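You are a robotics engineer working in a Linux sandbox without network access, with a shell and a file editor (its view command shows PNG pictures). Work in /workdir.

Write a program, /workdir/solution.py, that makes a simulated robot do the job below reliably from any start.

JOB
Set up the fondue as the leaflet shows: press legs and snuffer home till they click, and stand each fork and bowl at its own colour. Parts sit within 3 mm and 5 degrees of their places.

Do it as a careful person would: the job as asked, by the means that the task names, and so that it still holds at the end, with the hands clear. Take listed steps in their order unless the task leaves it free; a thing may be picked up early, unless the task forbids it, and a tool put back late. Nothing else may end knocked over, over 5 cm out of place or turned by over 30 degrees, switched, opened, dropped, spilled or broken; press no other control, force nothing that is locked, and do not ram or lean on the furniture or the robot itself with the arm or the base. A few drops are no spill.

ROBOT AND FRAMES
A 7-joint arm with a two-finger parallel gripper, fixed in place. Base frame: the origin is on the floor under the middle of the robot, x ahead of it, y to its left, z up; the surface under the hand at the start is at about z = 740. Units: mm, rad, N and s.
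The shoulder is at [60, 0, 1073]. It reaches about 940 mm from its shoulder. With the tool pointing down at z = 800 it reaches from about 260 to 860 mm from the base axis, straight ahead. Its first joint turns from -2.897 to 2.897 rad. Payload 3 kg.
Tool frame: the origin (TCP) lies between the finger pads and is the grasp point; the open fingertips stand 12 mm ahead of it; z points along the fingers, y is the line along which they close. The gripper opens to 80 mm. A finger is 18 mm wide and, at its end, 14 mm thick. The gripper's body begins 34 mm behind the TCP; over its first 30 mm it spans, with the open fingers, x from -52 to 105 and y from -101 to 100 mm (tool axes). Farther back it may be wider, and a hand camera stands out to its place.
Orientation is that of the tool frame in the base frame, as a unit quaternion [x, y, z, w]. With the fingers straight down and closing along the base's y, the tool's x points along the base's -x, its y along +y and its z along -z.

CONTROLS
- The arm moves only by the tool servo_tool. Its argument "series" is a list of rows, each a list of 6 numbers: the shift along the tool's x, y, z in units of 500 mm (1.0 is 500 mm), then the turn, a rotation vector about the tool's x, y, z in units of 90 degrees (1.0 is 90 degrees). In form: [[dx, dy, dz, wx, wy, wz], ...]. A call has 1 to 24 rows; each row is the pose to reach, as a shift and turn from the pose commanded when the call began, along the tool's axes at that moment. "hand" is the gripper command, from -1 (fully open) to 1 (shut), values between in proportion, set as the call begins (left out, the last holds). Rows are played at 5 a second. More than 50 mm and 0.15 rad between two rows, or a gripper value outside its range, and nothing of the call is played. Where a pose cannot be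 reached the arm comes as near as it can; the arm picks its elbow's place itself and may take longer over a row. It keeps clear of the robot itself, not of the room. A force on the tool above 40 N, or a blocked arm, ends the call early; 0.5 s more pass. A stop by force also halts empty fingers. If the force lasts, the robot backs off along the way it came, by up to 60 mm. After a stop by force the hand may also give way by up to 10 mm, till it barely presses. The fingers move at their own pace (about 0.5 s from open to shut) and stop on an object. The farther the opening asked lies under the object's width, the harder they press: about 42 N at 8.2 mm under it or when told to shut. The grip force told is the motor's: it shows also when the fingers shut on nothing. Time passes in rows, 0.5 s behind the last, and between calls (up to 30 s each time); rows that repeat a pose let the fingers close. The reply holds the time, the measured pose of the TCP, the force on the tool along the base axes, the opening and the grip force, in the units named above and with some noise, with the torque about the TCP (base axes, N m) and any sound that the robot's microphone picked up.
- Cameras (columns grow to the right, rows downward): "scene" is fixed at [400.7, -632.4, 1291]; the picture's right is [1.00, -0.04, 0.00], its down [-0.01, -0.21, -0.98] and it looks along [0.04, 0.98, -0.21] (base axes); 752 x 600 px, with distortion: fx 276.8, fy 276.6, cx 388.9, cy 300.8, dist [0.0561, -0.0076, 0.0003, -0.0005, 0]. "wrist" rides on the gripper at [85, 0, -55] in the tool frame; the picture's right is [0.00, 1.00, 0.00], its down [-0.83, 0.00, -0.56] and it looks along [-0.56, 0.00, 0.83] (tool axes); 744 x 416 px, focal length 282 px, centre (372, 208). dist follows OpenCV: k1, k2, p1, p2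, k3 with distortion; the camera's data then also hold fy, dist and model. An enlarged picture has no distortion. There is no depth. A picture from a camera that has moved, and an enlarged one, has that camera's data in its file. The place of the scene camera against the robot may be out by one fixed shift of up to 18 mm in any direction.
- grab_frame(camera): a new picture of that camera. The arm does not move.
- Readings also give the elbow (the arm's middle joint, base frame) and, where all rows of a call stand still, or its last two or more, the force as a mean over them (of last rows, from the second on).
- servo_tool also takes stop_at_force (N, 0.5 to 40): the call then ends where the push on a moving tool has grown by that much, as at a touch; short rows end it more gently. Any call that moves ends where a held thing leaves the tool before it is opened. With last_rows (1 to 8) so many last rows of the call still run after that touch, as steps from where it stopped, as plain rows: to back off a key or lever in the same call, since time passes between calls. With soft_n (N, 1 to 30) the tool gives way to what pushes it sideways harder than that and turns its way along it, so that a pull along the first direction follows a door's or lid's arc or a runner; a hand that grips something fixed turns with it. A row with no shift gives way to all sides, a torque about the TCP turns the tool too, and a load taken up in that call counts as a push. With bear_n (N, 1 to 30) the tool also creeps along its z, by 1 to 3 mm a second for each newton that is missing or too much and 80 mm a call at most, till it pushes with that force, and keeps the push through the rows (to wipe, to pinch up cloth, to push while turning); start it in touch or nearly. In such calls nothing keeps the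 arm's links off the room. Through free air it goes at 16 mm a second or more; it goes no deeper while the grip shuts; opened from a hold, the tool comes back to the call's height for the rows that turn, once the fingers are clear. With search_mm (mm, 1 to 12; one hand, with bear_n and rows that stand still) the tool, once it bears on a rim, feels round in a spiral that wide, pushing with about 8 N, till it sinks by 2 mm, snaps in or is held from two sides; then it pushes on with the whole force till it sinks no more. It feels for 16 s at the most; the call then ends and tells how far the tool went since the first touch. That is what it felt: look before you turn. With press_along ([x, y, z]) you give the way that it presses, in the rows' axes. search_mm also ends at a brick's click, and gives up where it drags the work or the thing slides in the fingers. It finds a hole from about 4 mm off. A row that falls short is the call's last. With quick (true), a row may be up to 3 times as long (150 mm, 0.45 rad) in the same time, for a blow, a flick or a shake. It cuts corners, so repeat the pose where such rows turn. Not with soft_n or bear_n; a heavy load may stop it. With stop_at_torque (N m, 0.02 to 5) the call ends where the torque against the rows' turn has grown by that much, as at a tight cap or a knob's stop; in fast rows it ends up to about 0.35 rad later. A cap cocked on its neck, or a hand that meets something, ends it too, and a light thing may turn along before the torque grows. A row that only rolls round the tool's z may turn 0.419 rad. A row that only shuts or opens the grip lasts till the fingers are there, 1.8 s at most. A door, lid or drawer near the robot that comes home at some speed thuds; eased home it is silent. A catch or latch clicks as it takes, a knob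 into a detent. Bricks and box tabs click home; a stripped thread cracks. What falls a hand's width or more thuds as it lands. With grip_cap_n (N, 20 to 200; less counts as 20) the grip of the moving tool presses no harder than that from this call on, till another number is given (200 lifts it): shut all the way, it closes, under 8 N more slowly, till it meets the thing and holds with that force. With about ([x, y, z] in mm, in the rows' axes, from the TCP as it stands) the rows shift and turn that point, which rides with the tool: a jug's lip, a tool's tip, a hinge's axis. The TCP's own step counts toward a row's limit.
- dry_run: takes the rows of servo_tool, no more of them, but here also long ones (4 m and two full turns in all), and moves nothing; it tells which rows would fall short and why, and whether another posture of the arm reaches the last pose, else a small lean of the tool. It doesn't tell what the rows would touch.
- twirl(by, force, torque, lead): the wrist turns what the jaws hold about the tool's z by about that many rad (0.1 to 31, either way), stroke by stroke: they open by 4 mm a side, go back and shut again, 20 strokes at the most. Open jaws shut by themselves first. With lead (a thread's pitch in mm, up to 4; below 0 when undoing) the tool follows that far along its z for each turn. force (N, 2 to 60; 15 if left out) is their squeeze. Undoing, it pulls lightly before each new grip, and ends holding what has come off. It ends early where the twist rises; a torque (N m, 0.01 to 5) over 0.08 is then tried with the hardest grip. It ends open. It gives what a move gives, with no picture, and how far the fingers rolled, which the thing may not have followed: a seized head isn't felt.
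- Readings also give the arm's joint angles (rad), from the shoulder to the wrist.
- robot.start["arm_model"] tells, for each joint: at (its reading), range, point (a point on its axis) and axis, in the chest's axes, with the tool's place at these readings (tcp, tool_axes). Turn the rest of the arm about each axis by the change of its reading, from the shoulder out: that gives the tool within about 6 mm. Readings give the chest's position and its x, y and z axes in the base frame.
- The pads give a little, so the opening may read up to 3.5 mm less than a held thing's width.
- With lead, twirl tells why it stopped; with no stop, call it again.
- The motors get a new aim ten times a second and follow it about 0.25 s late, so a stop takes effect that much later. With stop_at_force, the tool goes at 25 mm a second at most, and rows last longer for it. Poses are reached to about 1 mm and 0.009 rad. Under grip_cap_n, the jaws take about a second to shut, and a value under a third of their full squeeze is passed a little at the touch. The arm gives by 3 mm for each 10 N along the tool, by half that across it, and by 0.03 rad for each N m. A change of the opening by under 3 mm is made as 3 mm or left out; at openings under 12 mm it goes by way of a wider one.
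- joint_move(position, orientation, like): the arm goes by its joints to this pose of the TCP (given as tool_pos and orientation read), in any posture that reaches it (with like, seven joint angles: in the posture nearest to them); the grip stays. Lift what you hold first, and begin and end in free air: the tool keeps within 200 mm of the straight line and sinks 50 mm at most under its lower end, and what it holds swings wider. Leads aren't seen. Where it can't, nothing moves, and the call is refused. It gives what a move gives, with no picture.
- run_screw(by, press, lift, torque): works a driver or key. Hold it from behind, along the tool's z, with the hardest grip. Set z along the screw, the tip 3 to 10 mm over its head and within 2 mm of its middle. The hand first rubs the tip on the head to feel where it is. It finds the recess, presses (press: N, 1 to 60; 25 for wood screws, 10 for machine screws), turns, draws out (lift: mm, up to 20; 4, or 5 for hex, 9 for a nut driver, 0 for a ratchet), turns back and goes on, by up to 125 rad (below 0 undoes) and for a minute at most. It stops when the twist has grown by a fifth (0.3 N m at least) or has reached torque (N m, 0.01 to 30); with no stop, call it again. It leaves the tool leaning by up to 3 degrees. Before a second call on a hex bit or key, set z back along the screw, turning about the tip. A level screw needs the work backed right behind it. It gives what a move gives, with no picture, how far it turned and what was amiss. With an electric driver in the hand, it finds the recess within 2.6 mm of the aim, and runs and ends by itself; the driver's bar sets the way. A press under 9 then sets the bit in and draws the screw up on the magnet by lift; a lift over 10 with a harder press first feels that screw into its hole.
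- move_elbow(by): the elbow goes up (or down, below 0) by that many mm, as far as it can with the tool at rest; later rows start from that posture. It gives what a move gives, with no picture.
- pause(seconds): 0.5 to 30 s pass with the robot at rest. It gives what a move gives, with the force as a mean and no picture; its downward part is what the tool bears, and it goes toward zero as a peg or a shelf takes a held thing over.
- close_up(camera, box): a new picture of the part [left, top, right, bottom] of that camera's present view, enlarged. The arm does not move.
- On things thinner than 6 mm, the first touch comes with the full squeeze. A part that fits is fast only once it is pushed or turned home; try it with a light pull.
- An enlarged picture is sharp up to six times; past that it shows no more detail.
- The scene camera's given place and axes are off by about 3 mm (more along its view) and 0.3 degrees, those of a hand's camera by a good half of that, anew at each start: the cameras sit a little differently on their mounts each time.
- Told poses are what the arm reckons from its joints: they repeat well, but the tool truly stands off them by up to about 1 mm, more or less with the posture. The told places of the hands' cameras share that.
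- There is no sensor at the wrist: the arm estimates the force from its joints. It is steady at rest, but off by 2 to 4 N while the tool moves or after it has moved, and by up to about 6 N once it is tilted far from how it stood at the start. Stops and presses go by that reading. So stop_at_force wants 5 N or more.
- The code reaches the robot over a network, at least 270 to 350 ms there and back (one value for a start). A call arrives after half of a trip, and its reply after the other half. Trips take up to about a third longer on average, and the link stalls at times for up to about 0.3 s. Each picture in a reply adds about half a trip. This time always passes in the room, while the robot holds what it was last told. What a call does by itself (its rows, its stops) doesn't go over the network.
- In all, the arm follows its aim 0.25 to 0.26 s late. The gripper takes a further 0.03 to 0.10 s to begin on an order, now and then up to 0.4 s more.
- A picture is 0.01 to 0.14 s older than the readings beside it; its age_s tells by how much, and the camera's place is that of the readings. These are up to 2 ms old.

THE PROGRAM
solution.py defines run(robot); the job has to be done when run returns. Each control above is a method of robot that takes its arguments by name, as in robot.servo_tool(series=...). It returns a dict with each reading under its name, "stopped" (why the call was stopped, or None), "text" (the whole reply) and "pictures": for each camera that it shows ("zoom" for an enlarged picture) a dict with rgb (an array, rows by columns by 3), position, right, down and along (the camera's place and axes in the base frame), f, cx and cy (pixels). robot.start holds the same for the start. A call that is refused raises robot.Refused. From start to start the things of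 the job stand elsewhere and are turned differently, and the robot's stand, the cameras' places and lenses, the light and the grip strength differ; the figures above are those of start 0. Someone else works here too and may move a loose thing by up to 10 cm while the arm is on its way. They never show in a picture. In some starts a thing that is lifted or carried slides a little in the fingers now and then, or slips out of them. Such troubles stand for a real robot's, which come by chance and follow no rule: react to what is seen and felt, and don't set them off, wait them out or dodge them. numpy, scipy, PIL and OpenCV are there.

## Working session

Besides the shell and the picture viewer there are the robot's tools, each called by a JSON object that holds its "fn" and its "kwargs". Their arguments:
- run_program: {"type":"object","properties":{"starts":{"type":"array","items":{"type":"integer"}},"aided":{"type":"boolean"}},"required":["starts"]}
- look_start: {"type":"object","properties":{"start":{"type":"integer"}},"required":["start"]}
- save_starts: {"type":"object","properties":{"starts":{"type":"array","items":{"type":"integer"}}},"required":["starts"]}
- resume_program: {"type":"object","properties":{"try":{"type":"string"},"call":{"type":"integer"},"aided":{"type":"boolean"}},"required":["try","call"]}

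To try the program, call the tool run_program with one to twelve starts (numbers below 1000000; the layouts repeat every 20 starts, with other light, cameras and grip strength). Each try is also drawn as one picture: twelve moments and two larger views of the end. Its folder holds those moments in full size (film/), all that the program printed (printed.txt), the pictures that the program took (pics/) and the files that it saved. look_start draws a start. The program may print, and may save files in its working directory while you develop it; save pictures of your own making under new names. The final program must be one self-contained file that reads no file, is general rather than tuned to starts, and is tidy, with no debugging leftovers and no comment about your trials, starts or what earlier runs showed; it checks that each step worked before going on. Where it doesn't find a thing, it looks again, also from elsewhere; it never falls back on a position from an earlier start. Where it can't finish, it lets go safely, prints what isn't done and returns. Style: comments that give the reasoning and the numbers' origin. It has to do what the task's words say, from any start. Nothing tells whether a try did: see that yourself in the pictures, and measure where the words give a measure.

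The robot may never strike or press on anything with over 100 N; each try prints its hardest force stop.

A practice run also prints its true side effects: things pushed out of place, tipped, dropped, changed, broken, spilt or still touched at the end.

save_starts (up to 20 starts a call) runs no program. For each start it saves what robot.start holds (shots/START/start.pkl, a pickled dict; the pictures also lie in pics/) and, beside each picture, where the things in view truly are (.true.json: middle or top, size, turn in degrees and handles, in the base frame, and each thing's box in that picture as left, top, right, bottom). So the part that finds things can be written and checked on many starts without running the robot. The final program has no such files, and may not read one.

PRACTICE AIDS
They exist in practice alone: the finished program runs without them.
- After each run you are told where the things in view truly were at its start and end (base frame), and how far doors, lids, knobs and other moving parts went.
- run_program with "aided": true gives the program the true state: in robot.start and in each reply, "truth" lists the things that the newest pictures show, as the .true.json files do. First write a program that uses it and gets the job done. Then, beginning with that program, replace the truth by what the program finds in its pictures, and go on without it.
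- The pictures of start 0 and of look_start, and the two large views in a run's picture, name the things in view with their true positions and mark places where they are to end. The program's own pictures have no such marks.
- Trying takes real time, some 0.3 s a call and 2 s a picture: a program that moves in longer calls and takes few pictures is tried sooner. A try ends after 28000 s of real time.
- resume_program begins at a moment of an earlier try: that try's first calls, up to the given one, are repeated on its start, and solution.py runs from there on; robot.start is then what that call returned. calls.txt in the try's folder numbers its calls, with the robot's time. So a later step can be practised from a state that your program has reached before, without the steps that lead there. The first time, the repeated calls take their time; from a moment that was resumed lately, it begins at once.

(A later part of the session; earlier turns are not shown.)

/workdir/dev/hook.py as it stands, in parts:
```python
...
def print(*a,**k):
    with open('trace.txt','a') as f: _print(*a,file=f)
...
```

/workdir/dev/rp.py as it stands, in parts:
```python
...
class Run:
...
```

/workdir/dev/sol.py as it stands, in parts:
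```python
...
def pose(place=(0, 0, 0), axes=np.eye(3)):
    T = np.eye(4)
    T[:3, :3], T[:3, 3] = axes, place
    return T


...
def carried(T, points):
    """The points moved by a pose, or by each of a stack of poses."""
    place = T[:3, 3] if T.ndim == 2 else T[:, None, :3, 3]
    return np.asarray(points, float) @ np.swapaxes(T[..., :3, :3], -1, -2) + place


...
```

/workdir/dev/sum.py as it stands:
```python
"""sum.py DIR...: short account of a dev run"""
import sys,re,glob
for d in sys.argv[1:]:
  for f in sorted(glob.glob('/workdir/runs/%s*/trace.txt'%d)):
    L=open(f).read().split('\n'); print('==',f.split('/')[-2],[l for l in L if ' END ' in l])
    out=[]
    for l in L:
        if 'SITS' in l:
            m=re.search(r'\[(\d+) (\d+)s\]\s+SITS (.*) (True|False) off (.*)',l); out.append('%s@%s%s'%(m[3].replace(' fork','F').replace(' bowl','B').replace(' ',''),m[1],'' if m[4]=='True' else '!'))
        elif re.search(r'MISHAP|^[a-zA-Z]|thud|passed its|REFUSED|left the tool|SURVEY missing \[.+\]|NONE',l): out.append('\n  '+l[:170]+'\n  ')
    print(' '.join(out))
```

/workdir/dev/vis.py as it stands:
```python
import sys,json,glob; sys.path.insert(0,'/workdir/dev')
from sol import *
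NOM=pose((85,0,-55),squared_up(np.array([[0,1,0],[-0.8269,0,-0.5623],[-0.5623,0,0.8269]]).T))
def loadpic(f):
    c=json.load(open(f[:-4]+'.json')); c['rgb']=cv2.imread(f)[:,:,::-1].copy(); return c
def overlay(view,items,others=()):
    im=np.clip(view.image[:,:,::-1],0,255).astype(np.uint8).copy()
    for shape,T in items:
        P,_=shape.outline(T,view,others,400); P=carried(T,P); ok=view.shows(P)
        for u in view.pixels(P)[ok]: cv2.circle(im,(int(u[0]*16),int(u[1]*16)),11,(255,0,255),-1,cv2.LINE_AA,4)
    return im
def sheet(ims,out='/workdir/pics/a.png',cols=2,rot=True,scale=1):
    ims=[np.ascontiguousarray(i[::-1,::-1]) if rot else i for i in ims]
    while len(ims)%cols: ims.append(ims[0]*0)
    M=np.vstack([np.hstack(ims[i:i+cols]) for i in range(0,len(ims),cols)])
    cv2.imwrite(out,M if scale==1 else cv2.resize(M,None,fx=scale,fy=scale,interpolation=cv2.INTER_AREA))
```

View /workdir/runs/030_start30/film.png

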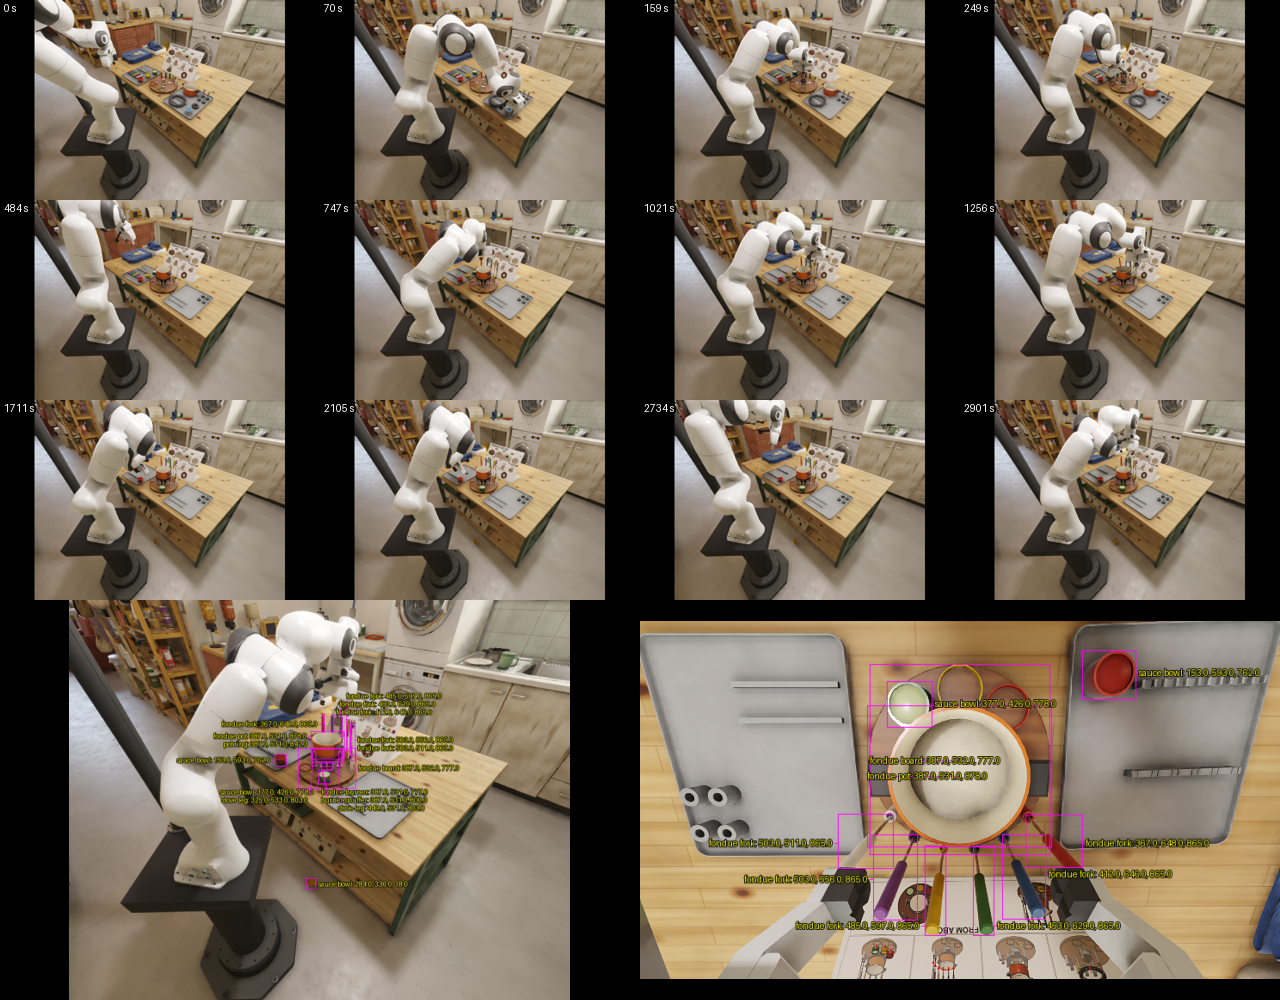

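```bash
cd /workdir; cat src/c_planning.py; grep -n "^115[5-9]\|^116[0-2]" runs/030_start30/calls.txt | cut -c1-400
```

```text
# ---------------------------------------------------------------------------------------------
# Planning: where the hand has room, and which posture of the arm lasts through a whole move
# ---------------------------------------------------------------------------------------------

def box(x, y, z, step):
    """Points on the faces of a box."""
    ticks = [np.linspace(a, b, 1 + int(np.ceil(abs(b - a) / step))) for a, b in (x, y, z)]
    points = np.stack(np.meshgrid(*ticks, indexing="ij"), -1)
    on_face = np.ones(points.shape[:3], bool)
    on_face[1:-1, 1:-1, 1:-1] = False
    return points[on_face]


def finger_points(gap):
    """Both fingers in the tool frame: 14 mm thick at the tip and 26 mm at the shank."""
    one = box((-9, 9), (0, 14), (-35, 11.5), 3.6)
    one[:, 1] = gap / 2 + one[:, 1] * np.interp(one[:, 2], (-22, -6), (26 / 14, 1))
    return np.vstack([one, one * (1, -1, 1)])


# The rest of the hand in the tool frame, measured in side views: the gripper's body, the block
# opposite the camera, the camera's bracket and housing, and the arm's last link with its grip.
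HAND = np.vstack([
    box((-19, 19), (-101, 101), (-55, -35), 11), box((-27, 27), (-101, 101), (-105, -55), 14),
    box((-52, -25), (-17, 17), (-80, -44), 10), box((30, 80), (-8, 8), (-98, -75), 12),
    *[segment((a[0], y, a[1]), (b[0], y, b[1]), 4)[0] for y in (-13, 0, 13)
      for a, b in (((76, -62), (97, -49)), ((97, -49), (113, -70)), ((113, -70), (92, -84)))],
    *[circle(0, 0, z, 45, 20)[0] for z in (-110, -135, -165)],
    box((-22, 22), (-92, -44), (-165, -120), 15)])
LINK_RADIUS = 70  # covers the wrist's joints and the forearm


class Relief:
    """Height maps of everything on the table, each grown sideways by one of the margins. All
    approaches are vertical, so what is above these maps can be reached and left."""

    MARGINS = (0.6, 4, 8, 14, 20, LINK_RADIUS)
    HALF = 700  # half the side of the mapped square around the board

    def __init__(self, board, things, shoulder):
        self.board, self.into, self.maps = board, inv(board), {}
        chunks = sorted((carried(self.into @ thing.pose, chunk) for thing in things
                         for chunk in thing.shape.chunks), key=lambda c: c[:, 2].max())
        chunks.append(circle(*carried(self.into, shoulder) + 70 * UP, 90, 24)[0])  # own column
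        for margin in self.MARGINS:
            cell = max(0.7, margin / 5)
            x = np.arange(-self.HALF, self.HALF, cell, dtype=np.float32)
            heights = np.zeros((len(x), len(x)), np.float32)
            for chunk in chunks:
                grown = (chunk[:, None, :2] + circle(0, 0, 0, margin, 12)[0][:, :2]).reshape(-1, 2)
                hull = cv2.convexHull(np.rint((grown + self.HALF) / cell).astype(np.int32))
                cv2.fillConvexPoly(heights, hull, float(chunk[:, 2].max()))
            # The leaflet, an A3 sheet at up to 66 degrees, stands 170 mm or more behind the
            # board's middle. Beyond the trays, whatever lies there is given 120 mm.
            y = x[:, None] + margin
            leaflet = np.clip(2.2 * (y - 170), 0, 280) * (abs(x) < 310 + margin)
            unknown = np.float32(120) * ((y > 300) | (abs(x) + margin > 580))
            self.maps[margin] = cell, np.maximum(heights, np.maximum(leaflet, unknown))

    def depth(self, points, margin, floor=0.0):
        """How far the points (base frame) lie under the map, or under a floor above the table."""
        cell, heights = self.maps[margin]
        local = carried(self.into, points)
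        at = np.clip(np.rint((local[..., :2] + self.HALF) / cell), 0, len(heights) - 1).astype(int)
        return np.maximum(heights[at[..., 1], at[..., 0]], floor) - local[..., 2]

    def lift(self, poses, cloud, margin, floor=0.0):
        """For each tool pose, how far it must rise to bring the cloud (tool frame) clear."""
        return self.depth(carried(poses, cloud), margin, floor).max(1)

    def tightness(self, poses, gap, floor=TRAY):
        """A cost for how close the hand comes to things at each pose; infinite if it touches.
        The body always gets the next wider margin, and stays over the trays' rims."""
        cost, fingers = np.full(len(poses), np.inf), finger_points(gap)
        for narrow, wide, price in zip(self.MARGINS, self.MARGINS[1:], (5, 2, 0.6, 0)):
            cost[(self.lift(poses, fingers, narrow, floor) < -0.5)
                 & (self.lift(poses, HAND, wide, RIMS) < -7)] = price
        return cost

    def clear_height(self, way, cloud):
        """The least height of the TCP at which the cloud passes along the way. Close to the two
        ends the margin narrows, as it must where a part stands beside another."""
        poses = np.array([way[0], *subdivided(way, 10, 0.08)])
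        from_end = np.min([norm(poses[:, :2, 3] - end[:2, 3], axis=1)
                           + 100 * norm(poses[:, :3, 0] - end[:3, 0], axis=1)
                           for end in (way[0], way[-1])], 0)
        level = np.searchsorted((12, 30, 50), from_end)
        return max((poses[level == k, 2, 3]
                    + self.lift(poses[level == k], cloud, self.MARGINS[k], CLUTTER)).max()
                   for k in set(level))

    def travel(self, start, end):
        """The corners of a way that takes the empty hand up, across and down."""
        z = self.clear_height([start, end], np.vstack([HAND, finger_points(20),
                                                       finger_points(80)])) + 25
        if z < min(start[2, 3], end[2, 3]):
            return [end]
        return [at_height(start, max(z, start[2, 3])), at_height(end, max(z, end[2, 3])), end]

    def carries(self, start, end, cloud, leave):
        """Level ways from over start to over end, each as low as it can be: straight, or in an
        arc round the board's middle, where the stove grows. With their costs, the least first.
        They pass at least `leave` over the end, so that the empty hand can go back by them."""
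        centre = self.board[:3, 3]
        a, b = start[:3, 3] - centre, end[:3, 3] - centre
        sweep_angle = wrapped(bearing(b) - bearing(a))
        roll = turn_vector(start[:3, :3].T @ end[:3, :3])
        ways = [[start, end]]
        for angle in (sweep_angle, sweep_angle - np.copysign(2 * np.pi, sweep_angle)):
            for bulge in (0, 50):
                ways.append([
                    pose(centre + heading(bearing(a) + s * angle)
                         * ((1 - s) * norm(a[:2]) + s * norm(b[:2]) + bulge * np.sin(np.pi * s)),
                         start[:3, :3] @ turn(s * roll)) for s in np.linspace(0, 1, 17)])
        options = []
        for way in ways:
            z = max(self.clear_height(way, cloud) + 12, start[2, 3] + 15, end[2, 3] + leave)
            way = [at_height(T, z) for T in way]
            length = sum(apart(A, B)[0] for A, B in zip(way, way[1:]))
            options.append(((z - end[2, 3]) / 80 + length / 700, way))
        return sorted(options, key=lambda option: option[0])


class Chain:
    """The arm's kinematics, for many postures at once."""

    def __init__(self, start):
        model = start["arm_model"]
        chest = pose(start["chest position"], np.array(start["chest axes"]).T)
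        self.at, (self.low, self.high) = np.array(model["at"]), np.array(model["range"]).T
        self.low[3] = 0.6  # the elbow is straight at 0.47 rad, and near that the arm tracks badly
        self.points = carried(chest, model["point"])
        self.axes = unit(np.array(model["axis"]) @ chest[:3, :3].T)
        self.crosses = [np.cross(np.eye(3), axis) for axis in self.axes]
        self.tool = chest @ pose(model["tcp"], squared_up(np.array(model["tool_axes"]).T))
        self.shoulder = self.points[0]

    def forward(self, q):
        """The TCP, the tool's axes, and each joint's point and axis."""
        R, t = np.tile(np.eye(3), (len(q), 1, 1)), np.zeros((len(q), 3))
        points, axes = np.empty((2, len(q), 7, 3))
        for i, K in enumerate(self.crosses):
            points[:, i], axes[:, i] = R @ self.points[i] + t, R @ self.axes[i]
            angle = (q[:, i] - self.at[i])[:, None, None]
            R = R @ (np.eye(3) + np.sin(angle) * K + (1 - np.cos(angle)) * (K @ K))
            t = points[:, i] - R @ self.points[i]
        return R @ self.tool[:3, 3] + t, R @ self.tool[:3, :3], points, axes

    def step(self, q, T, centring=None):
        """One least-motion step towards T, as the robot makes them; with centring, the spare
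        freedom moves the joints off their limits. Also gives the miss before the step (mm, a
        radian counting 300) and the elbow, a point in the forearm and the wrist's two joints."""
        tcp, R, points, axes = self.forward(q)
        D = T[..., :3, :3] @ R.transpose(0, 2, 1)
        twist = (D - D.transpose(0, 2, 1))[:, [2, 0, 1], [1, 2, 0]] / np.sqrt(
            np.maximum(1 + np.trace(D, axis1=1, axis2=2), 1e-6))[:, None]
        miss = np.c_[(T[..., :3, 3] - tcp) / 300, twist]
        Jt = np.concatenate([np.cross(axes, tcp[:, None] - points) / 300, axes], 2)
        # A joint that is pushed against its limit drops out, and the others make up for it.
        push = (Jt @ np.linalg.solve(Jt.transpose(0, 2, 1) @ Jt + 1e-4 * np.eye(6),
                                     miss[..., None]))[..., 0]
        Jt[((q <= self.low) & (push < 0)) | ((q >= self.high) & (push > 0))] = 0
        J, drift = Jt.transpose(0, 2, 1), np.zeros_like(q)
        if centring is not None:
            drift = 0.01 / (q - self.low + 0.1) ** 2 - 0.01 / (self.high - q + 0.1) ** 2
            drift *= centring * np.minimum(1, 0.15 / (abs(drift).max(1, keepdims=True) + 1e-9))
        move = drift + (Jt @ np.linalg.solve(J @ Jt + 1e-4 * np.eye(6),
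                                             miss[..., None] - J @ drift[..., None]))[..., 0]
        move *= np.minimum(1, 0.4 / (abs(move).max(1, keepdims=True) + 1e-9))
        elbow, wrist, head = points[:, 3], points[:, 4], tcp - 207 * R[:, :, 2]
        return (np.clip(q + move, self.low, self.high), 300 * norm(miss, axis=1),
                np.stack([elbow, (elbow + 2 * wrist) / 3, wrist, head], 1))

    def slack(self, q, miss, links, relief):
        """Each posture's least angle to a joint limit; -1 if it misses the pose, if the wrist or
        forearm would touch something, or if the elbow is farther back than the robot allows."""
        free = ((relief.depth(links[:, 1:], LINK_RADIUS).max(1) < -LINK_RADIUS)
                & (links[:, 0, 0] > self.shoulder[0] - 135))
        return np.where(free & (miss < 3), np.minimum(q - self.low, self.high - q).min(1), -1)

    def postures(self, poses, count, relief, varied=False):
        """For each pose, count postures from scattered beginnings, and their slack. They are the
        best for that pose, or, if varied, also those that may suit what comes after it."""
        T = np.repeat(poses, count, 0)
        centring = np.linspace(0, 1, len(T))[:, None] ** 4 if varied else 1.0
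        spread = np.random.default_rng(0).uniform([-1.2, -0.3, -1, 1.3, -2.5, 0, -3.3],
                                                  [1.2, 1, 1, 2.8, 2.5, 1.8, 1.8], (len(T), 7))
        spread[:, 0] += bearing((T[:, :3, 3] - self.shoulder).T)
        q = np.clip(spread, self.low, self.high)
        for i in range(45):
            q, miss, links = self.step(q, T, centring if i < 40 else None)
        return q, self.slack(q, miss, links, relief)

    def follow(self, q, way, relief):
        """Where the postures q end if the tool is servoed along the way, and their least slack."""
        least = np.full(len(q), np.inf)
        for T in subdivided(way, 25, 0.1):
            before = q
            for _ in range(3):
                q, miss, links = self.step(q, T)
            # A joint that races is near a singularity, where the real arm may go another way.
            least = np.minimum.reduce([least, self.slack(q, miss, links, relief),
                                       0.6 - abs(q - before).max(1)])
            if least.max() < 0:
                break
        return q, least


def strain(slack):
    """A cost for coming near a joint limit. The real joints stray from the reckoned ones by some
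    0.02 rad, and the aim is corrected by a few mm on the way. At a limit, six joints remain."""
    return np.where(slack < 0, np.inf, 10 * np.maximum(0.35 - slack, 0) + 4 * (slack < 0.06))
1155:1155 1679.8 s servo_tool
1156:1156 1681.4 s servo_tool
1157:1157 1681.7 s grab_frame
1158:1158 1685.7 s servo_tool
1159:1159 1687.1 s servo_tool
1160:1160 1688.9 s servo_tool
1161:1161 1690.1 s servo_tool
1162:1162 1691.7 s dry_run
```

```bash
cd /workdir; cat dev/rp.py | head -60; cat > /tmp/q.py <<'E'
from rp import *
r=Run('/workdir/runs/030_start30')
for n in (1155,1156,1157,1158,1159):
    e=r.log[n]
    print(n,e[0],{k:(np.round(v,3).tolist() if k!='series' else len(v)) for k,v in e[1].items()}, np.round(carried(r.iB,e[2]['tool_pos']),1))
    for t in e[2].get('truth',[]):
        if 'bowl' in t['name']: print('   ',t['name'],np.round(carried(r.iB,t.get('middle',t.get('top'))),1))
print(np.round(carried(r.iB,(284,336,18))))
E
dev/x < /tmp/q.py
```

```text
"""offline access to a run's log"""
from vis import *
import pickle,time
np.set_printoptions(precision=2,suppress=True,linewidth=200)
def load_log(d):
    out=[]
    with open(d+'/log.pkl','rb') as f:
        while True:
            try: x=pickle.load(f)
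            except EOFError: return out
            if isinstance(x,list): return x
            out.append(x)
class Run:
    def __init__(s,name):
        s.dir=glob.glob('/workdir/runs/%03d_*'%name)[0] if isinstance(name,int) else name
        s.log=load_log(s.dir)
        class R: start=s.full(0)
        s.job=Job(R()); s.told=s.job.arm.told_mount
        import re
        m=re.search(r'BOARD \[(.*?)\] (\S+) mount \[(.*?)\] \[(.*?)\]',open(s.dir+'/trace.txt').read())
        f=lambda x:np.array(x.split(),float)
        s.B=spin(float(m[2])*DEG,f(m[1])); s.iB=inv(s.B); s.mount=s.told@pose(f(m[3]),turn(f(m[4])))
        s.job.board.pose=s.B; s.job.arm.mount=s.mount; s.scene=s.job.scene
        s.scene.parts=s.P=make_parts(s.job.board,list(zip(FORK_COLOURS,TUBES)),list(zip(BOWL_COLOURS,COASTERS)))
    def full(s,n):
        d=dict(s.log[n][2]); d['pictures']={k:dict(v,rgb=cv2.imdecode(v['rgb'],1)) for k,v in d.get('pictures',{}).items()}; return d
    def view(s,n):
        d=s.full(n); gap=[x[2]['finger_gap'] for x in s.log[:n+1] if 'finger_gap' in x[2]][-1]
        return View(d['pictures'].get('zoom') or d['pictures']['wrist'],s.told,s.mount,gap)
    def b(s,T):
        L=s.iB@T; return '(%.1f %.1f %.1f lean %.1f yaw %.1f)'%(*L[:3,3],lean(L)/DEG,bearing(L[:3,0])/DEG)
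1155 servo_tool {'series': 1, 'hand': 1.0} [-214.7  -28.1   33.6]Traceback (most recent call last):
  File "/workdir/dev/_tmp9835.py", line 7, in <module>
    if 'bowl' in t['name']: print('   ',t['name'],np.round(carried(r.iB,t.get('middle',t.get('top'))),1))
                                                           ~~~~~~~^^^^^^^^^^^^^^^^^^^^^^^^^^^^^^^^^^^
  File "/workdir/dev/sol.py", line 56, in carried
    return np.asarray(points, float) @ np.swapaxes(T[..., :3, :3], -1, -2) + place
           ~~~~~~~~~~~~~~~~~~~~~~~~~~^~~~~~~~~~~~~~~~~~~~~~~~~~~~~~~~~~~~~
ValueError: matmul: Input operand 0 does not have enough dimensions (has 0, gufunc core with signature (n?,k),(k,m?)->(n?,m?) requires 1)
```

```bash
cd /workdir; cat src/e_scene.py; cat src/d_arm.py
```

```text
# ---------------------------------------------------------------------------------------------
# The parts, how each is held, and what is known of them
# ---------------------------------------------------------------------------------------------

# tool: its pose in the part's frame; width: of what is pinched; opening: for coming down over it.
Grip = namedtuple("Grip", "cost tool width opening")
ROUND = 48  # how many turns about its axis are tried for a part that may stand any way round


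def flank_grips(height, width, opening, tilts, outs=(0,), cost=0.0):
    """Grips across a round part's axis, the first tilt being the best. `out` draws the hand back
    from the axis: for room beside the stove, or for the fingertips over a part that lies flat."""
    return [Grip(cost + abs(tilt - tilts[0]) / 20 + out / 8,
                 tool_pose((-np.sign(tilt) * out, 0, height), 0, tilt * DEG), width, opening)
            for tilt in tilts for out in outs if tilt or not out]


def wall_grips(radius, height, width, opening, bearings, flare=0):
    """Grips from above along the wall of a part that is too wide for the fingers."""
    return [Grip(abs(a - bearings[0]) / 40,
                 spin(a * DEG) @ pose((radius, 0, height), turn((0, flare * DEG, 0)))
                 @ tool_pose((0, 0, 0), side * DEG), width, opening)
            for a in bearings for side in (90, -90)]


class Part(Thing):
    """base, offset: its seat, as the thing that carries it and the place on that (board's axes).
    entry: how far above the seat it first meets that thing. folds: in how many ways it fits.
    rest: its height as it is laid out; girth: its axis's height if it can lie on its side."""

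    def __init__(self, name, shape, base, offset, entry, grips, folds=ROUND, clicks=False,
                 rest=TRAY, girth=None):
        super().__init__(name, shape)
        self.base, self.offset, self.entry, self.grips = base, np.array(offset), entry, grips
        self.folds, self.clicks, self.rest, self.girth = folds, clicks, rest, girth
        self.stands_free = shape.solids[0, 4] > 20  # it has a wide foot
        self.spins = np.array([spin(2 * np.pi * i / folds) for i in range(folds)])
        # How it looks as it is laid out, after a fall, and in the hand.
        self.packed, self.loose, self.in_hand = shape.sought(), shape.sought(), shape
        self.untouched = True  # it rests as it was laid out, so its height and tilt are known
        self.last_pose, self.done = None, False
        self.disproved, self.failed_picks = [], []
        self.needs = [base] if isinstance(base, Part) else []
        # How it may be off on its seat (see fit), and the point about which it turns there.
        self.play, self.pivot = (2, 2, 0.7, 0.02, 0.02, 0.03), shape.probe

    def lose(self):
        if self.pose is not None:
            self.last_pose, self.pose, self.done = self.pose, None, False


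def make_parts(board, tubes, coasters):
    """The parts in the leaflet's order. Forks and bowls are taken from the far end of their rows,
    so that none has to be carried over one that stands already."""
    burner = Part("burner", BURNER, board, UP * DECK, 6,
                  flank_grips(23, 56, 74, (0, 15, -15, 30, -30, 45, -45)), girth=28)
    snuffer = Part("snuffer", SNUFFER, burner, UP * 26, 9,
                   flank_grips(25.5, 16, 36, (0,)) + flank_grips(27.5, 16, 36, (12, -12), cost=1)
                   + flank_grips(13, 56, 72, (0, 15, -15, 30, -30, 45, -45), cost=2), clicks=True)
    leg_grips = (flank_grips(64, 13, 28, (0, 12, -12, 24, -24, 36, -36))
                 + flank_grips(58, 13, 28, (-45, 45, -60), (8.5,), cost=2))
    legs = [Part(f"leg {i + 1}", LEG, board, socket + UP * 21, 8, leg_grips, clicks=True, girth=6.5)
            for i, socket in enumerate(SOCKETS)]
    for leg in legs:
        leg.packed = LEG_IN_CUP
    ring = Part("ring", RING, board, UP * 97, 8, wall_grips(62, 10, 22, 34, (0, 20, -20)),
                folds=4, rest=RAILS)
    ring.needs = legs
    pot = Part("pot", POT, ring, UP * 3, 6,
               wall_grips(63.9, 68, 3.4, 24, (90, 65, 115, 40, 140), flare=3), folds=2)
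    # With the camera on the handle's side, it looks down along the upright fork at the tube.
    # In the rack the handles are 19 mm apart, so an opening of 17.5 centres a finger between them.
    fork_grips = (flank_grips(174, 12, 17.5, (-70, -62), (2, 8.5))
                  + flank_grips(174, 12, 15, (-70,), (2,), cost=2))
    forks = [Part(f"{colour} fork", fork_shape(colour), board, place + UP * DECK, 55, fork_grips,
                  rest=24, girth=6) for colour, place in tubes]
    for fork in forks:
        fork.packed = fork.loose = fork_shape(fork.shape.colour, lies=True).sought()
        fork.in_hand = HELD_FORK
        fork.play, fork.pivot = (1, 1, 0.3, 0.06, 0.06, 0.01), UP * 27
    bowl_grips = flank_grips(29, 56, 68, (30, 24), (4,)) + flank_grips(29, 56, 68, (-46,), (4,), 1)
    bowls = [Part(f"{colour} bowl", bowl_shape(colour), board, place + UP * DECK, 6, bowl_grips)
             for colour, place in coasters]
    return [burner, snuffer, *legs, ring, pot, *forks, *bowls]


# How far a pose may be off (see fit): on a known level face, or resting in any way.
ROUGH = (5, 5, 4, 1e-4, 1e-4, 0.04)
LEVEL = (3, 3, 0.5, 0.003, 0.003, 0.05)
ASKEW = (3, 3, 4, 0.1, 0.1, 0.1)
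MATCH, SURE = 0.45, 0.66  # the least score of a true match, and one that no false match reaches


class Scene:
    """What is known about the table."""

    def __init__(self, shoulder):
        self.shoulder = shoulder
        self.board, self.parts, self.fittings = Thing("board", BOARD), [], []
        self.floor_spots = []  # where wide parts stood on a tray's bare floor

    @property
    def forks(self):
        return self.parts[8:14]

    def things(self, but=None):
        return [thing for thing in (self.board, *self.parts, *self.fittings)
                if thing.pose is not None and thing is not but]

    def relief(self, but=None):
        """A part that is being looked for still counts where it was last."""
        lost = [Thing(part.name, part.shape, part.last_pose) for part in self.parts
                if part.last_pose is not None]
        return Relief(self.board.pose, self.things(but) + lost, self.shoulder)

    def seat(self, part, like=None):
        """Where the part belongs; of the ways it fits there, the one nearest to `like`."""
        axes = self.board.pose[:3, :3]
        if like is not None:
            angle = turn_vector(axes.T @ upright(like)[:3, :3])[2]
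            off = 0 if part.folds == ROUND else wrapped(angle, 2 * np.pi / part.folds)
            axes = axes @ turn(UP * (angle - off))
        return pose(part.base.pose[:3, 3] + self.board.pose[:3, :3] @ part.offset, axes)

    def vacant_spots(self, part):
        """Poses on the trays at which the part can stand now."""
        return [T for T in self.floor_spots if part.stands_free and not any(
            norm(other.hull[:, :2] - T[:2, 3], axis=1).min() < 45 for other in self.things())]

    def shift(self, thing, T):
        """Gives a thing a new pose; what has been set on it goes along."""
        for part in self.parts:
            if part.done and part.base is thing:
                self.shift(part, T @ inv(thing.pose) @ part.pose)
        thing.pose = T

    def refined(self, views, thing, T, spread, shape=None, frame=None):
        """The thing's pose near T, and its score in the last view."""
        shape = shape or thing.shape
        frame = pose(carried(T, shape.probe)) if frame is None else frame
        others = [other for other in self.things(thing)
                  if not (shape is LEG_IN_CUP and other.shape is CUP)
                  and any(view.overlapping([other], carried(T, shape.hull)) for view in views)]
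        T = match(views, shape, T, spread, others, frame)
        return T, score(views[-1], shape, T, others)

    def gone(self, view, place):
        """A waiting part near this place that the view should show but doesn't, or None."""
        for part in self.parts:
            if (part.stands_free and not part.done and part.pose is not None
                    and norm((part.middle - place)[:2]) < 200):
                shape, T, others = part.shape, part.pose, self.things(part)
                shown = view.shows(carried(T, shape.outline(T, view, others)[0]))
                if (shown.sum() > 0.7 * len(shape.outline(T, view)[0]) and
                        scores(view, shape, T, stacked(grid(4, 1)), 1, others).max() < MATCH / 2):
                    return part
        return None

    def ruled_out(self, part, T):
        """Whether the part can't be at T: something else is there, or a look has disproved it."""
        axis = carried(T, np.outer(np.linspace(0.1, 0.9, 9), UP * part.shape.height))
        return (axis[:, 2].min() < self.board.pose[2, 3] - 3
                or any(other.shape.holds(carried(inv(other.pose), axis), 2).mean() > 0.3
                       for other in self.things(part) if other.shape is not CUP)
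                or any(norm(axis[4] - place) < 12 for place in part.disproved))

    def postures(self, part, anyhow):
        """The ways in which the part may rest, as poses with its probe over the origin."""
        table, yaw = self.board.pose[2, 3], bearing(self.board.pose[:3, 0])
        floors = [TRAY / 2, DECK] if anyhow else []
        turns = np.arange(0, 360, 7.5) * DEG
        spins = [0] if part.folds == ROUND else turns[:ROUND // part.folds:2]
        if part.entry > 20:  # a fork cannot stand on its tines
            found = [lying(yaw + a, table + part.rest)
                     for a in (turns if anyhow else np.arange(-102, -77, 4) * DEG)]
        else:
            found = [spin(yaw + a, UP * (table + z)) for a in spins for z in {part.rest, *floors}]
        if anyhow:
            found += [spin(yaw + a, UP * self.seat(part)[2, 3]) for a in spins]
        if part.girth:
            found += [lying(a, table + z + part.girth) for a in turns for z in floors]
        return [shifted(T, -carried(T, part.shape.probe) * (1, 1, 0)) for T in found]

    def candidates(self, view, part, centre, reach, anyhow):
        """Likely poses of the part within reach of centre, with their scores, the best first."""
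        shape = part.loose if anyhow else part.packed
        view = view.without(t for t in self.things(part) if anyhow or t.shape is not CUP)
        found = [self.refined([view], part, T, ASKEW if anyhow else LEVEL, shape)
                 for T in sweep(view, shape, self.postures(part, anyhow), centre, reach,
                                3.3 if anyhow else 2.5, 6)]
        return sorted((f for f in found if not self.ruled_out(part, f[0])), key=lambda f: -f[1])


def places_by_colour(views, board, places, spots, colours):
    """Pairs each colour with the place on the board whose spots show the most of it."""
    votes = np.zeros((len(places), len(colours)))
    for view in views:
        for i, place in enumerate(places):
            at = view.index(view.pixels(carried(board, place + spots)))
            votes[i] += [np.mean(view.painted(colour)[at] > 0) for colour in colours]
    return [(colours[k], places[i]) for i, k in zip(*linear_sum_assignment(-votes))]


def calibrated(views, board, told_mount):
    """The board's pose and the camera's true mount that best explain all views. In each view the
    board is first fitted freely; its edges' pixels there are what is to be explained."""
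    seen = []
    for view in views:
        T = match([view], BOARD, board, (4, 4, 4, 0.01, 0.01, 0.02), (), board)
        T = fit([view], BOARD, T, (6, 6, 6, 0.03, 0.03, 0.03), (), T, (1.5, 0.8))
        points = BOARD.outline(T, view, most=100)[0]
        points = points[view.shows(carried(T, points))]
        if score(view, BOARD, T) > 0.7 * MATCH:
            seen.append((view, points, view.pixels(carried(T, points))))

    def unpacked(x):
        # The mount is good to about 1.5 mm and 0.003 rad; the board lies level.
        return (shifted(board, 10 * x[:3]) @ spin(0.05 * x[3]),
                told_mount @ pose(1.5 * x[4:7], turn(0.003 * x[7:])))

    def misses(x):
        T, mount = unpacked(x)
        out = [x]
        for view, points, pixels in seen:
            view.remount(mount)
            # All of a view's points share the error of the arm's pose, about half a pixel.
            out.append((view.pixels(carried(T, points)) - pixels).ravel()
                       / (0.5 * np.sqrt(len(points) / 4)))
        return np.concatenate(out)

    return unpacked(least_squares(misses, np.zeros(10)).x)


# ---------------------------------------------------------------------------------------------
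# The arm
# ---------------------------------------------------------------------------------------------

CAMERA = (85, 0, -55)  # the wrist camera's place in the tool frame, as the task gives it


class Mishap(Exception):
    """A step did not go as it should."""


class Lost(Mishap):
    """A mishap that leaves the part's place in doubt."""


class SeatLost(Mishap):
    """A mishap that leaves the board's place in doubt."""


class Arm:
    """Moves in base-frame poses. Rows count from the pose last commanded, which is kept in `aim`;
    `tool` is the measured pose."""

    def __init__(self, robot):
        self.robot, self.chain, self.clicks = robot, Chain(robot.start), 0
        # The pictures' places and the tool's readings differ by a fixed shift of about 1 mm in the
        # base frame. It is added to all readings, or it would count twice after a half turn.
        camera = camera_pose(robot.start["pictures"]["wrist"])
        tool = pose(robot.start["tool_pos"], self.chain.tool[:3, :3])
        self.bias = camera[:3, 3] - carried(tool, CAMERA)
        self.mount = self.told_mount = inv(shifted(tool, self.bias)) @ camera
        self.read(robot.start)
        self.aim = self.tool

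    def read(self, reply):
        self.tool = pose(self.bias + reply["tool_pos"],
                         Rotation.from_quat(reply["orientation"]).as_matrix())
        self.joints, self.gap = np.array(reply["joint angles"]), reply["finger_gap"]
        self.clicks += any(line.startswith("heard") and ("snap" in line or "click" in line)
                           for line in reply["text"].splitlines())
        return reply["stopped"]

    def rows(self, poses):
        return [[*(T[:3, 3] / 500), *(turn_vector(T[:3, :3]) / (90 * DEG))]
                for T in inv(self.aim) @ np.array(poses)]

    def play(self, poses, **options):
        """One row for each pose. Says whether the touch asked for ended the move."""
        for first in range(0, len(poses), 24):
            some = poses[first:first + 24]
            stopped = self.read(self.robot.servo_tool(series=self.rows(some), **options))
            start, self.aim = self.aim, some[-1]
            if stopped and "as much as was asked" in stopped:
                line = unit(self.aim[:3, 3] - start[:3, 3])
                self.aim = shifted(start, line * (line @ (self.tool[:3, 3] - start[:3, 3])))
                return True
            if stopped:
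                self.aim = self.tool
                raise Mishap(stopped.split(";")[0])
        return False

    def move(self, way, pace=40, **options):
        """Through free air, pace mm a row. At a joint limit the arm falls short without a word,
        so the end is checked; poses are normally reached to 1 mm and 0.009 rad."""
        distance, angle = np.max([apart(self.aim, T) for T in way], 0)
        if (distance > 0.1 or angle > 0.001) and self.play(
                subdivided([self.aim, *way], pace, min(pace / 250, 0.14)), **options):
            self.rise(20)
            raise Mishap("the hand met something")
        distance, angle = apart(self.tool, self.aim)
        if distance > 6 or angle > 0.06:
            self.aim = self.tool
            raise Mishap(f"the arm fell {distance:.0f} mm short")

    def travel(self, way):
        """The arm cuts corners within a call, so each rise or descent is a call of its own.
        Straight descents lead in among the things, and stop at a touch."""
        stretch = []
        for T, then in zip(way, [*way[1:], None]):
            before = stretch[-1] if stretch else self.aim
            stretch.append(T)
            if then is None or np.ptp([before[2, 3], T[2, 3], then[2, 3]]) > 0.1:
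                if unit(T[:3, 3] - self.aim[:3, 3])[2] < -0.999:
                    self.move(stretch, 15, stop_at_force=15)
                else:
                    self.move(stretch)
                stretch = []

    def reaches(self, way):
        """Whether the robot itself reckons that it can follow the way, which it takes in 24 rows."""
        way = [way[int(round(i))] for i in np.linspace(0, len(way) - 1, min(len(way), 24))]
        return "would fall short" not in self.robot.dry_run(series=self.rows(way))

    def rise(self, by, pace=25):
        self.move([shifted(self.aim, UP * by)], pace)

    def lower(self, by, pace, force=7, **options):
        """Straight down until a touch; says whether there was one. The force reading wanders by
        up to 4 N in motion, hence 7 N. Short rows keep the overshoot small."""
        return self.play(subdivided([self.aim, shifted(self.aim, -UP * by)], pace, 1),
                         stop_at_force=force, **options)

    def correct(self, goal, within, point=(0, 0, 0), angle=0.012):
        """Brings the measured tool to the goal, and above all this point (tool frame) of it. Each
        small step errs anew by some 0.4 mm, each small turn by 0.003 rad. So the last corrections
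        are made only in part, and repeated until one turns out well."""
        for _ in range(6):
            off = carried(goal, point) - carried(self.tool, point)
            roll = turn_vector(goal[:3, :3] @ self.tool[:3, :3].T)
            if norm(roll) < angle and norm(off[:2]) < within and abs(off[2]) < 1.5:
                break
            share = 1 if norm(off) > 3 or norm(roll) > 0.015 else 0.7
            step = pose(share * off, turn(share * roll * (norm(roll) >= angle)))
            pivot = pose(carried(self.aim, point))
            self.move([pivot @ step @ inv(pivot) @ self.aim], 12)

    def jump(self, T, posture):
        stopped = self.read(self.robot.joint_move(
            position=list(T[:3, 3]), orientation=list(Rotation.from_matrix(T[:3, :3]).as_quat()),
            like=list(posture)))
        self.aim = self.tool
        if stopped:
            raise Mishap(stopped.split(";")[0])

    def fingers(self, opening):
        self.play([self.aim], hand=hand_for(opening))

    def view(self, points=None):
        """A wrist picture, enlarged (up to the sharp six times) on the points if given."""
        whole = self.robot.start["pictures"]["wrist"]
        size, zoom = np.array(whole["rgb"].shape[1::-1]), 1
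        if points is not None:
            v = carried(inv(self.tool @ self.mount), points)
            at = np.clip((whole["cx"], whole["cy"]) + whole["f"] * v[:, :2]
                         / np.maximum(v[:, 2:], 1), 0, size)
            zoom = min(6, *(size / (np.ptp(at, axis=0) + 24)))
        if zoom < 1.25:
            picture = self.robot.grab_frame(camera="wrist")["pictures"]["wrist"]
        else:
            half = size / zoom / 2
            middle = np.clip((at.min(0) + at.max(0)) / 2, half, size - half)
            corners = [int(round(c)) for c in (*(middle - half), *(middle + half))]
            picture = self.robot.close_up(camera="wrist", box=corners)["pictures"]["zoom"]
        return View(picture, self.told_mount, self.mount, self.gap)


def hand_for(opening):
    return float(np.clip(1 - opening / 40, -1, 1))
```

```bash
cd /workdir; cat > /tmp/q.py <<'E'
from rp import *
r=Run('/workdir/runs/030_start30')
print(r.log[1157][2]['truth'][0])
for n in (1155,1156,1157,1158,1159,1160,1161):
    e=r.log[n]
    if 'tool_pos' in e[2]: print(n,e[0], np.round(carried(r.iB,e[2]['tool_pos']),1), e[2]['stopped'])
    for t in e[2].get('truth',[]):
        if 'bowl' in t['name']: print('   ',t['name'],[np.round(carried(r.iB,v),1) for k,v in t.items() if k.startswith(('middle','top','cent'))])
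print(np.round(carried(r.iB,(284,336,18))))
s=np.array(r.log[1158][1]['series']); T=pose(r.log[1156][2]['tool_pos'],Rotation.from_quat(r.log[1156][2]['orientation']).as_matrix())
print(np.round(carried(r.iB@T,s[:,:3]*500)))
E
dev/x < /tmp/q.py; grep -h "left the tool" runs/0[23]*/trace.txt | grep MISHAP | cut -c1-120; grep -h "left the tool" runs/0[012]*/printed.txt | grep MISHAP | cut -c1-120
```

```text
{'name': 'fondue board', 'centre': [387.0, 532.0, 777.0], 'size': [280.0, 280.0, 75.0], 'yaw': -45.0, 'tilt': 0, 'foot_top_z': [740.0, 815.0]}
1155 servo_tool [-214.7  -28.1   33.6] None
    sauce bowl [array([-207.7, -125.2,   21.7])]
    sauce bowl [array([-212.3,  -25.5,   21.7])]
    sauce bowl [array([ 68.4, -81.8,  37.7])]
1156 servo_tool [-214.7  -28.5   81.2] None
    sauce bowl [array([-207.7, -125.2,   21.7])]
    sauce bowl [array([-212.3,  -25.5,   69.7])]
    sauce bowl [array([ 68.4, -81.8,  37.7])]
    sauce bowl [array([-207.7, -125.2,   21.7])]
    sauce bowl [array([-212.3,  -25.5,   69.7])]
    sauce bowl [array([ 68.4, -81.8,  37.7])]
1158 servo_tool [-120.6 -116.5   81.4] stopped in row 8: the held thing left the tool; the commanded pose is now the measured one
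    sauce bowl [array([-207.7, -125.2,   21.7])]
    sauce bowl [array([-132.5, -268.6,  -37.3])]
    sauce bowl [array([ 68.4, -81.8,  37.7])]
1159 servo_tool [-120.7 -116.7   81.4] None
    sauce bowl [array([-207.7, -125.2,   21.7])]
    sauce bowl [array([  67.7, -211.3, -722.3])]
    sauce bowl [array([ 68.4, -81.8,  37.7])]
1160 servo_tool [-120.1 -116.   151.3] None
    sauce bowl [array([-207.7, -125.2,   21.7])]
    sauce bowl [array([  67.7, -211.3, -722.3])]
    sauce bowl [array([ 68.4, -81.8,  37.7])]
1161 servo_tool [-120.2 -116.   151.1] None
    sauce bowl [array([-207.7, -125.2,   21.7])]
    sauce bowl [array([  67.7, -211.3, -722.3])]
    sauce bowl [array([ 68.4, -81.8,  37.7])]
[  68. -211. -722.]
[[-203.  -48.   81.]
 [-192.  -64.   81.]
 [-179.  -78.   81.]
 [-166.  -90.   81.]
 [-152. -101.   81.]
 [-137. -110.   81.]
 [-122. -117.   81.]
 [-107. -122.   81.]
 [ -91. -126.   81.]
 [ -76. -128.   81.]
 [ -62. -128.   81.]
 [ -48. -127.   81.]
 [ -35. -124.   81.]
 [ -22. -120.   81.]
 [ -11. -115.   81.]
 [  -0. -109.   81.]]
[168 495s] MISHAP in bring stopped in row 4: the held thing left the tool
[1046 3293s] MISHAP in bring stopped in row 6: the held thing left the tool
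[111 376s] MISHAP in bring stopped in row 4: the held thing left the tool
[205 594s] MISHAP in bring stopped in row 5: the held thing left the tool
[322 902s] MISHAP in bring stopped in row 5: the held thing left the tool
[73 363s] MISHAP in lift stopped in row 4: the held thing left the tool
[198 608s] MISHAP in lift stopped in row 5: the held thing left the tool
[1158 2391s] MISHAP in bring stopped in row 8: the held thing left the tool
[1121 2566s] MISHAP in lift stopped in row 4: the held thing left the tool
[168 495s] MISHAP in bring stopped in row 4: the held thing left the tool
[1046 3293s] MISHAP in bring stopped in row 6: the held thing left the tool
[111 376s] MISHAP in bring stopped in row 4: the held thing left the tool
[205 594s] MISHAP in bring stopped in row 5: the held thing left the tool
[322 902s] MISHAP in bring stopped in row 5: the held thing left the tool
```

```bash
cd /workdir; python3 dev/sum.py 030_start4 030_start5 | grep -v "^ *$" | sed -E 's/(white|purple|yellow|green|blue|red)F@[0-9]+!? ?//g' | cut -c1-260
```

```text
== 030_start41 ['[1183 2653s] END cpu 289 mem 348']
  [27 280s] MISHAP in take the fingers met something
  burner: the fingers met something
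   burner@56 snuffer@77 leg1@100 leg2@124 leg3@147 leg4@171 ring@190 pot@210 
  [345 1079s] MISHAP in put it does not go into its seat
  blue fork: it does not go into its seat
   greenB@1090 yellowB@1111 
  [1121 2566s]     servo_tool STOP stopped in row 4: the held thing left the tool; the commanded pose is now t [] z 820.5 gap 0.0
  [1121 2566s] MISHAP in lift stopped in row 4: the held thing left the tool
  red bowl: stopped in row 4: the held thing left the tool
   redB@1154 greenB@1158 yellowB@1161 redB@1164 pot@1183 
  The fondue is set up.
== 030_start42 ['[1239 2554s] END cpu 294 mem 414']
burner@42 snuffer@63 leg1@85 leg2@108 leg3@131 leg4@155 ring@175 pot@194 greenB@1164 yellowB@1186 redB@1208 greenB@1212 yellowB@1215 redB@1218 pot@1239 
  The fondue is set up.
== 030_start43 ['[675 1706s] END cpu 204 mem 455']
burner@42 snuffer@66 leg1@88 leg2@110 
  [127 483s] MISHAP in align it can't be made out in the fingers
  leg 3: it can't be made out in the fingers
   leg3@157 leg4@184 ring@203 
  [211 667s]     servo_tool STOP stopped in row 1: the force on the tool passed its limit at 40 N (the readi [] z 813.9 gap 2.7
  [211 667s] MISHAP in take stopped in row 1: the force on the tool passed its limit at 40 N (the readings are from after the stop)
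  pot: stopped in row 1: the force on the tool passed its limit at 40 N (the readings are from after the stop)
   pot@233 
  [568 1480s]    REFUSED joint_move it found no way there; nothing moved {'position': [365.77, 529.3, 1120.0], 'like': [-0.57, -0.74, 1.48, 2.03, 0.49, 0.83, 0.58]} from [-
   greenB@596 yellowB@620 redB@644 greenB@648 yellowB@651 redB@654 pot@675 
  The fondue is set up.
== 030_start45 ['[1017 2151s] END cpu 237 mem 386']
burner@44 snuffer@69 leg1@92 leg2@115 leg3@141 leg4@166 ring@189 pot@211 greenB@940 yellowB@964 redB@988 greenB@992 yellowB@995 redB@998 pot@1017 
  The fondue is set up.
== 030_start47 ['[888 2135s] END cpu 229 mem 328']
burner@43 snuffer@64 leg1@86 leg2@114 
  [131 490s] MISHAP in align it can't be made out in the fingers
  leg 3: it can't be made out in the fingers
   leg3@160 leg4@184 ring@207 pot@227 greenB@812 yellowB@835 redB@860 greenB@864 yellowB@867 redB@870 pot@888 
  The fondue is set up.
== 030_start55 ['[1406 3025s] END cpu 451 mem 379']
  [33 290s] SURVEY missing ['blue fork']
   burner@50 snuffer@73 leg1@94 leg2@119 
  [137 535s] MISHAP in align it can't be made out in the fingers
  leg 3: it can't be made out in the fingers
   leg3@167 leg4@189 ring@208 pot@227 
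  [227 747s] PLAN white fork (-468.0 101.4 23.9 lean 90.0 yaw 4) NONE 0.2s
  white fork: no grip takes it to its seat
   
  [350 1054s] PLAN red fork (-442.9 83.5 24.7 lean 90.0 yaw 3) NONE 0.2s
  red fork: no grip takes it to its seat
  [357 1069s] PLAN red fork (-444.9 82.3 14.6 lean 87.4 yaw 4) NONE 0.2s
  red fork: no grip takes it to its seat
   
  [890 2188s] MISHAP in take it is not where it was
  white fork: it is not where it was
   
  [1304 2840s]    REFUSED joint_move it found no way there; nothing moved {'position': [312.09, 551.85, 1120.0], 'like': [-0.48, -0.67, 1.51, 2.0, 0.3, 0.88, 0.85]} from [ 
   greenB@1326 yellowB@1350 
  [1351 2946s] MISHAP in go the arm finds no posture for it
  red bowl: the arm finds no posture for it
   redB@1375 greenB@1379 yellowB@1382 redB@1385 pot@1406 
  The fondue is set up.
== 030_start57 ['[1110 2387s] END cpu 269 mem 420']
burner@42 snuffer@66 leg1@90 leg2@113 leg3@135 leg4@158 ring@180 pot@201 
  [1013 2199s]    REFUSED joint_move it found no way there; nothing moved {'position': [330.77, 546.2, 1120.0], 'like': [-0.52, -0.68, 1.51, 2.0, 0.34, 0.87, 0.81]} from [ 
   greenB@1036 yellowB@1060 redB@1081 greenB@1085 yellowB@1088 redB@1091 pot@1110 
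  The fondue is set up.
== 030_start58 ['[1000 2265s] END cpu 248 mem 371']
burner@46 snuffer@67 leg1@90 leg2@115 leg3@139 leg4@164 ring@185 pot@206 greenB@928 yellowB@951 redB@971 greenB@975 yellowB@978 redB@981 pot@1000 
  The fondue is set up.
== 030_start59 ['[916 1999s] END cpu 225 mem 333']
burner@44 snuffer@64 leg1@88 leg2@113 leg3@135 leg4@161 ring@182 pot@201 greenB@837 yellowB@861 redB@886 greenB@890 yellowB@893 redB@896 pot@916 
  The fondue is set up.
```

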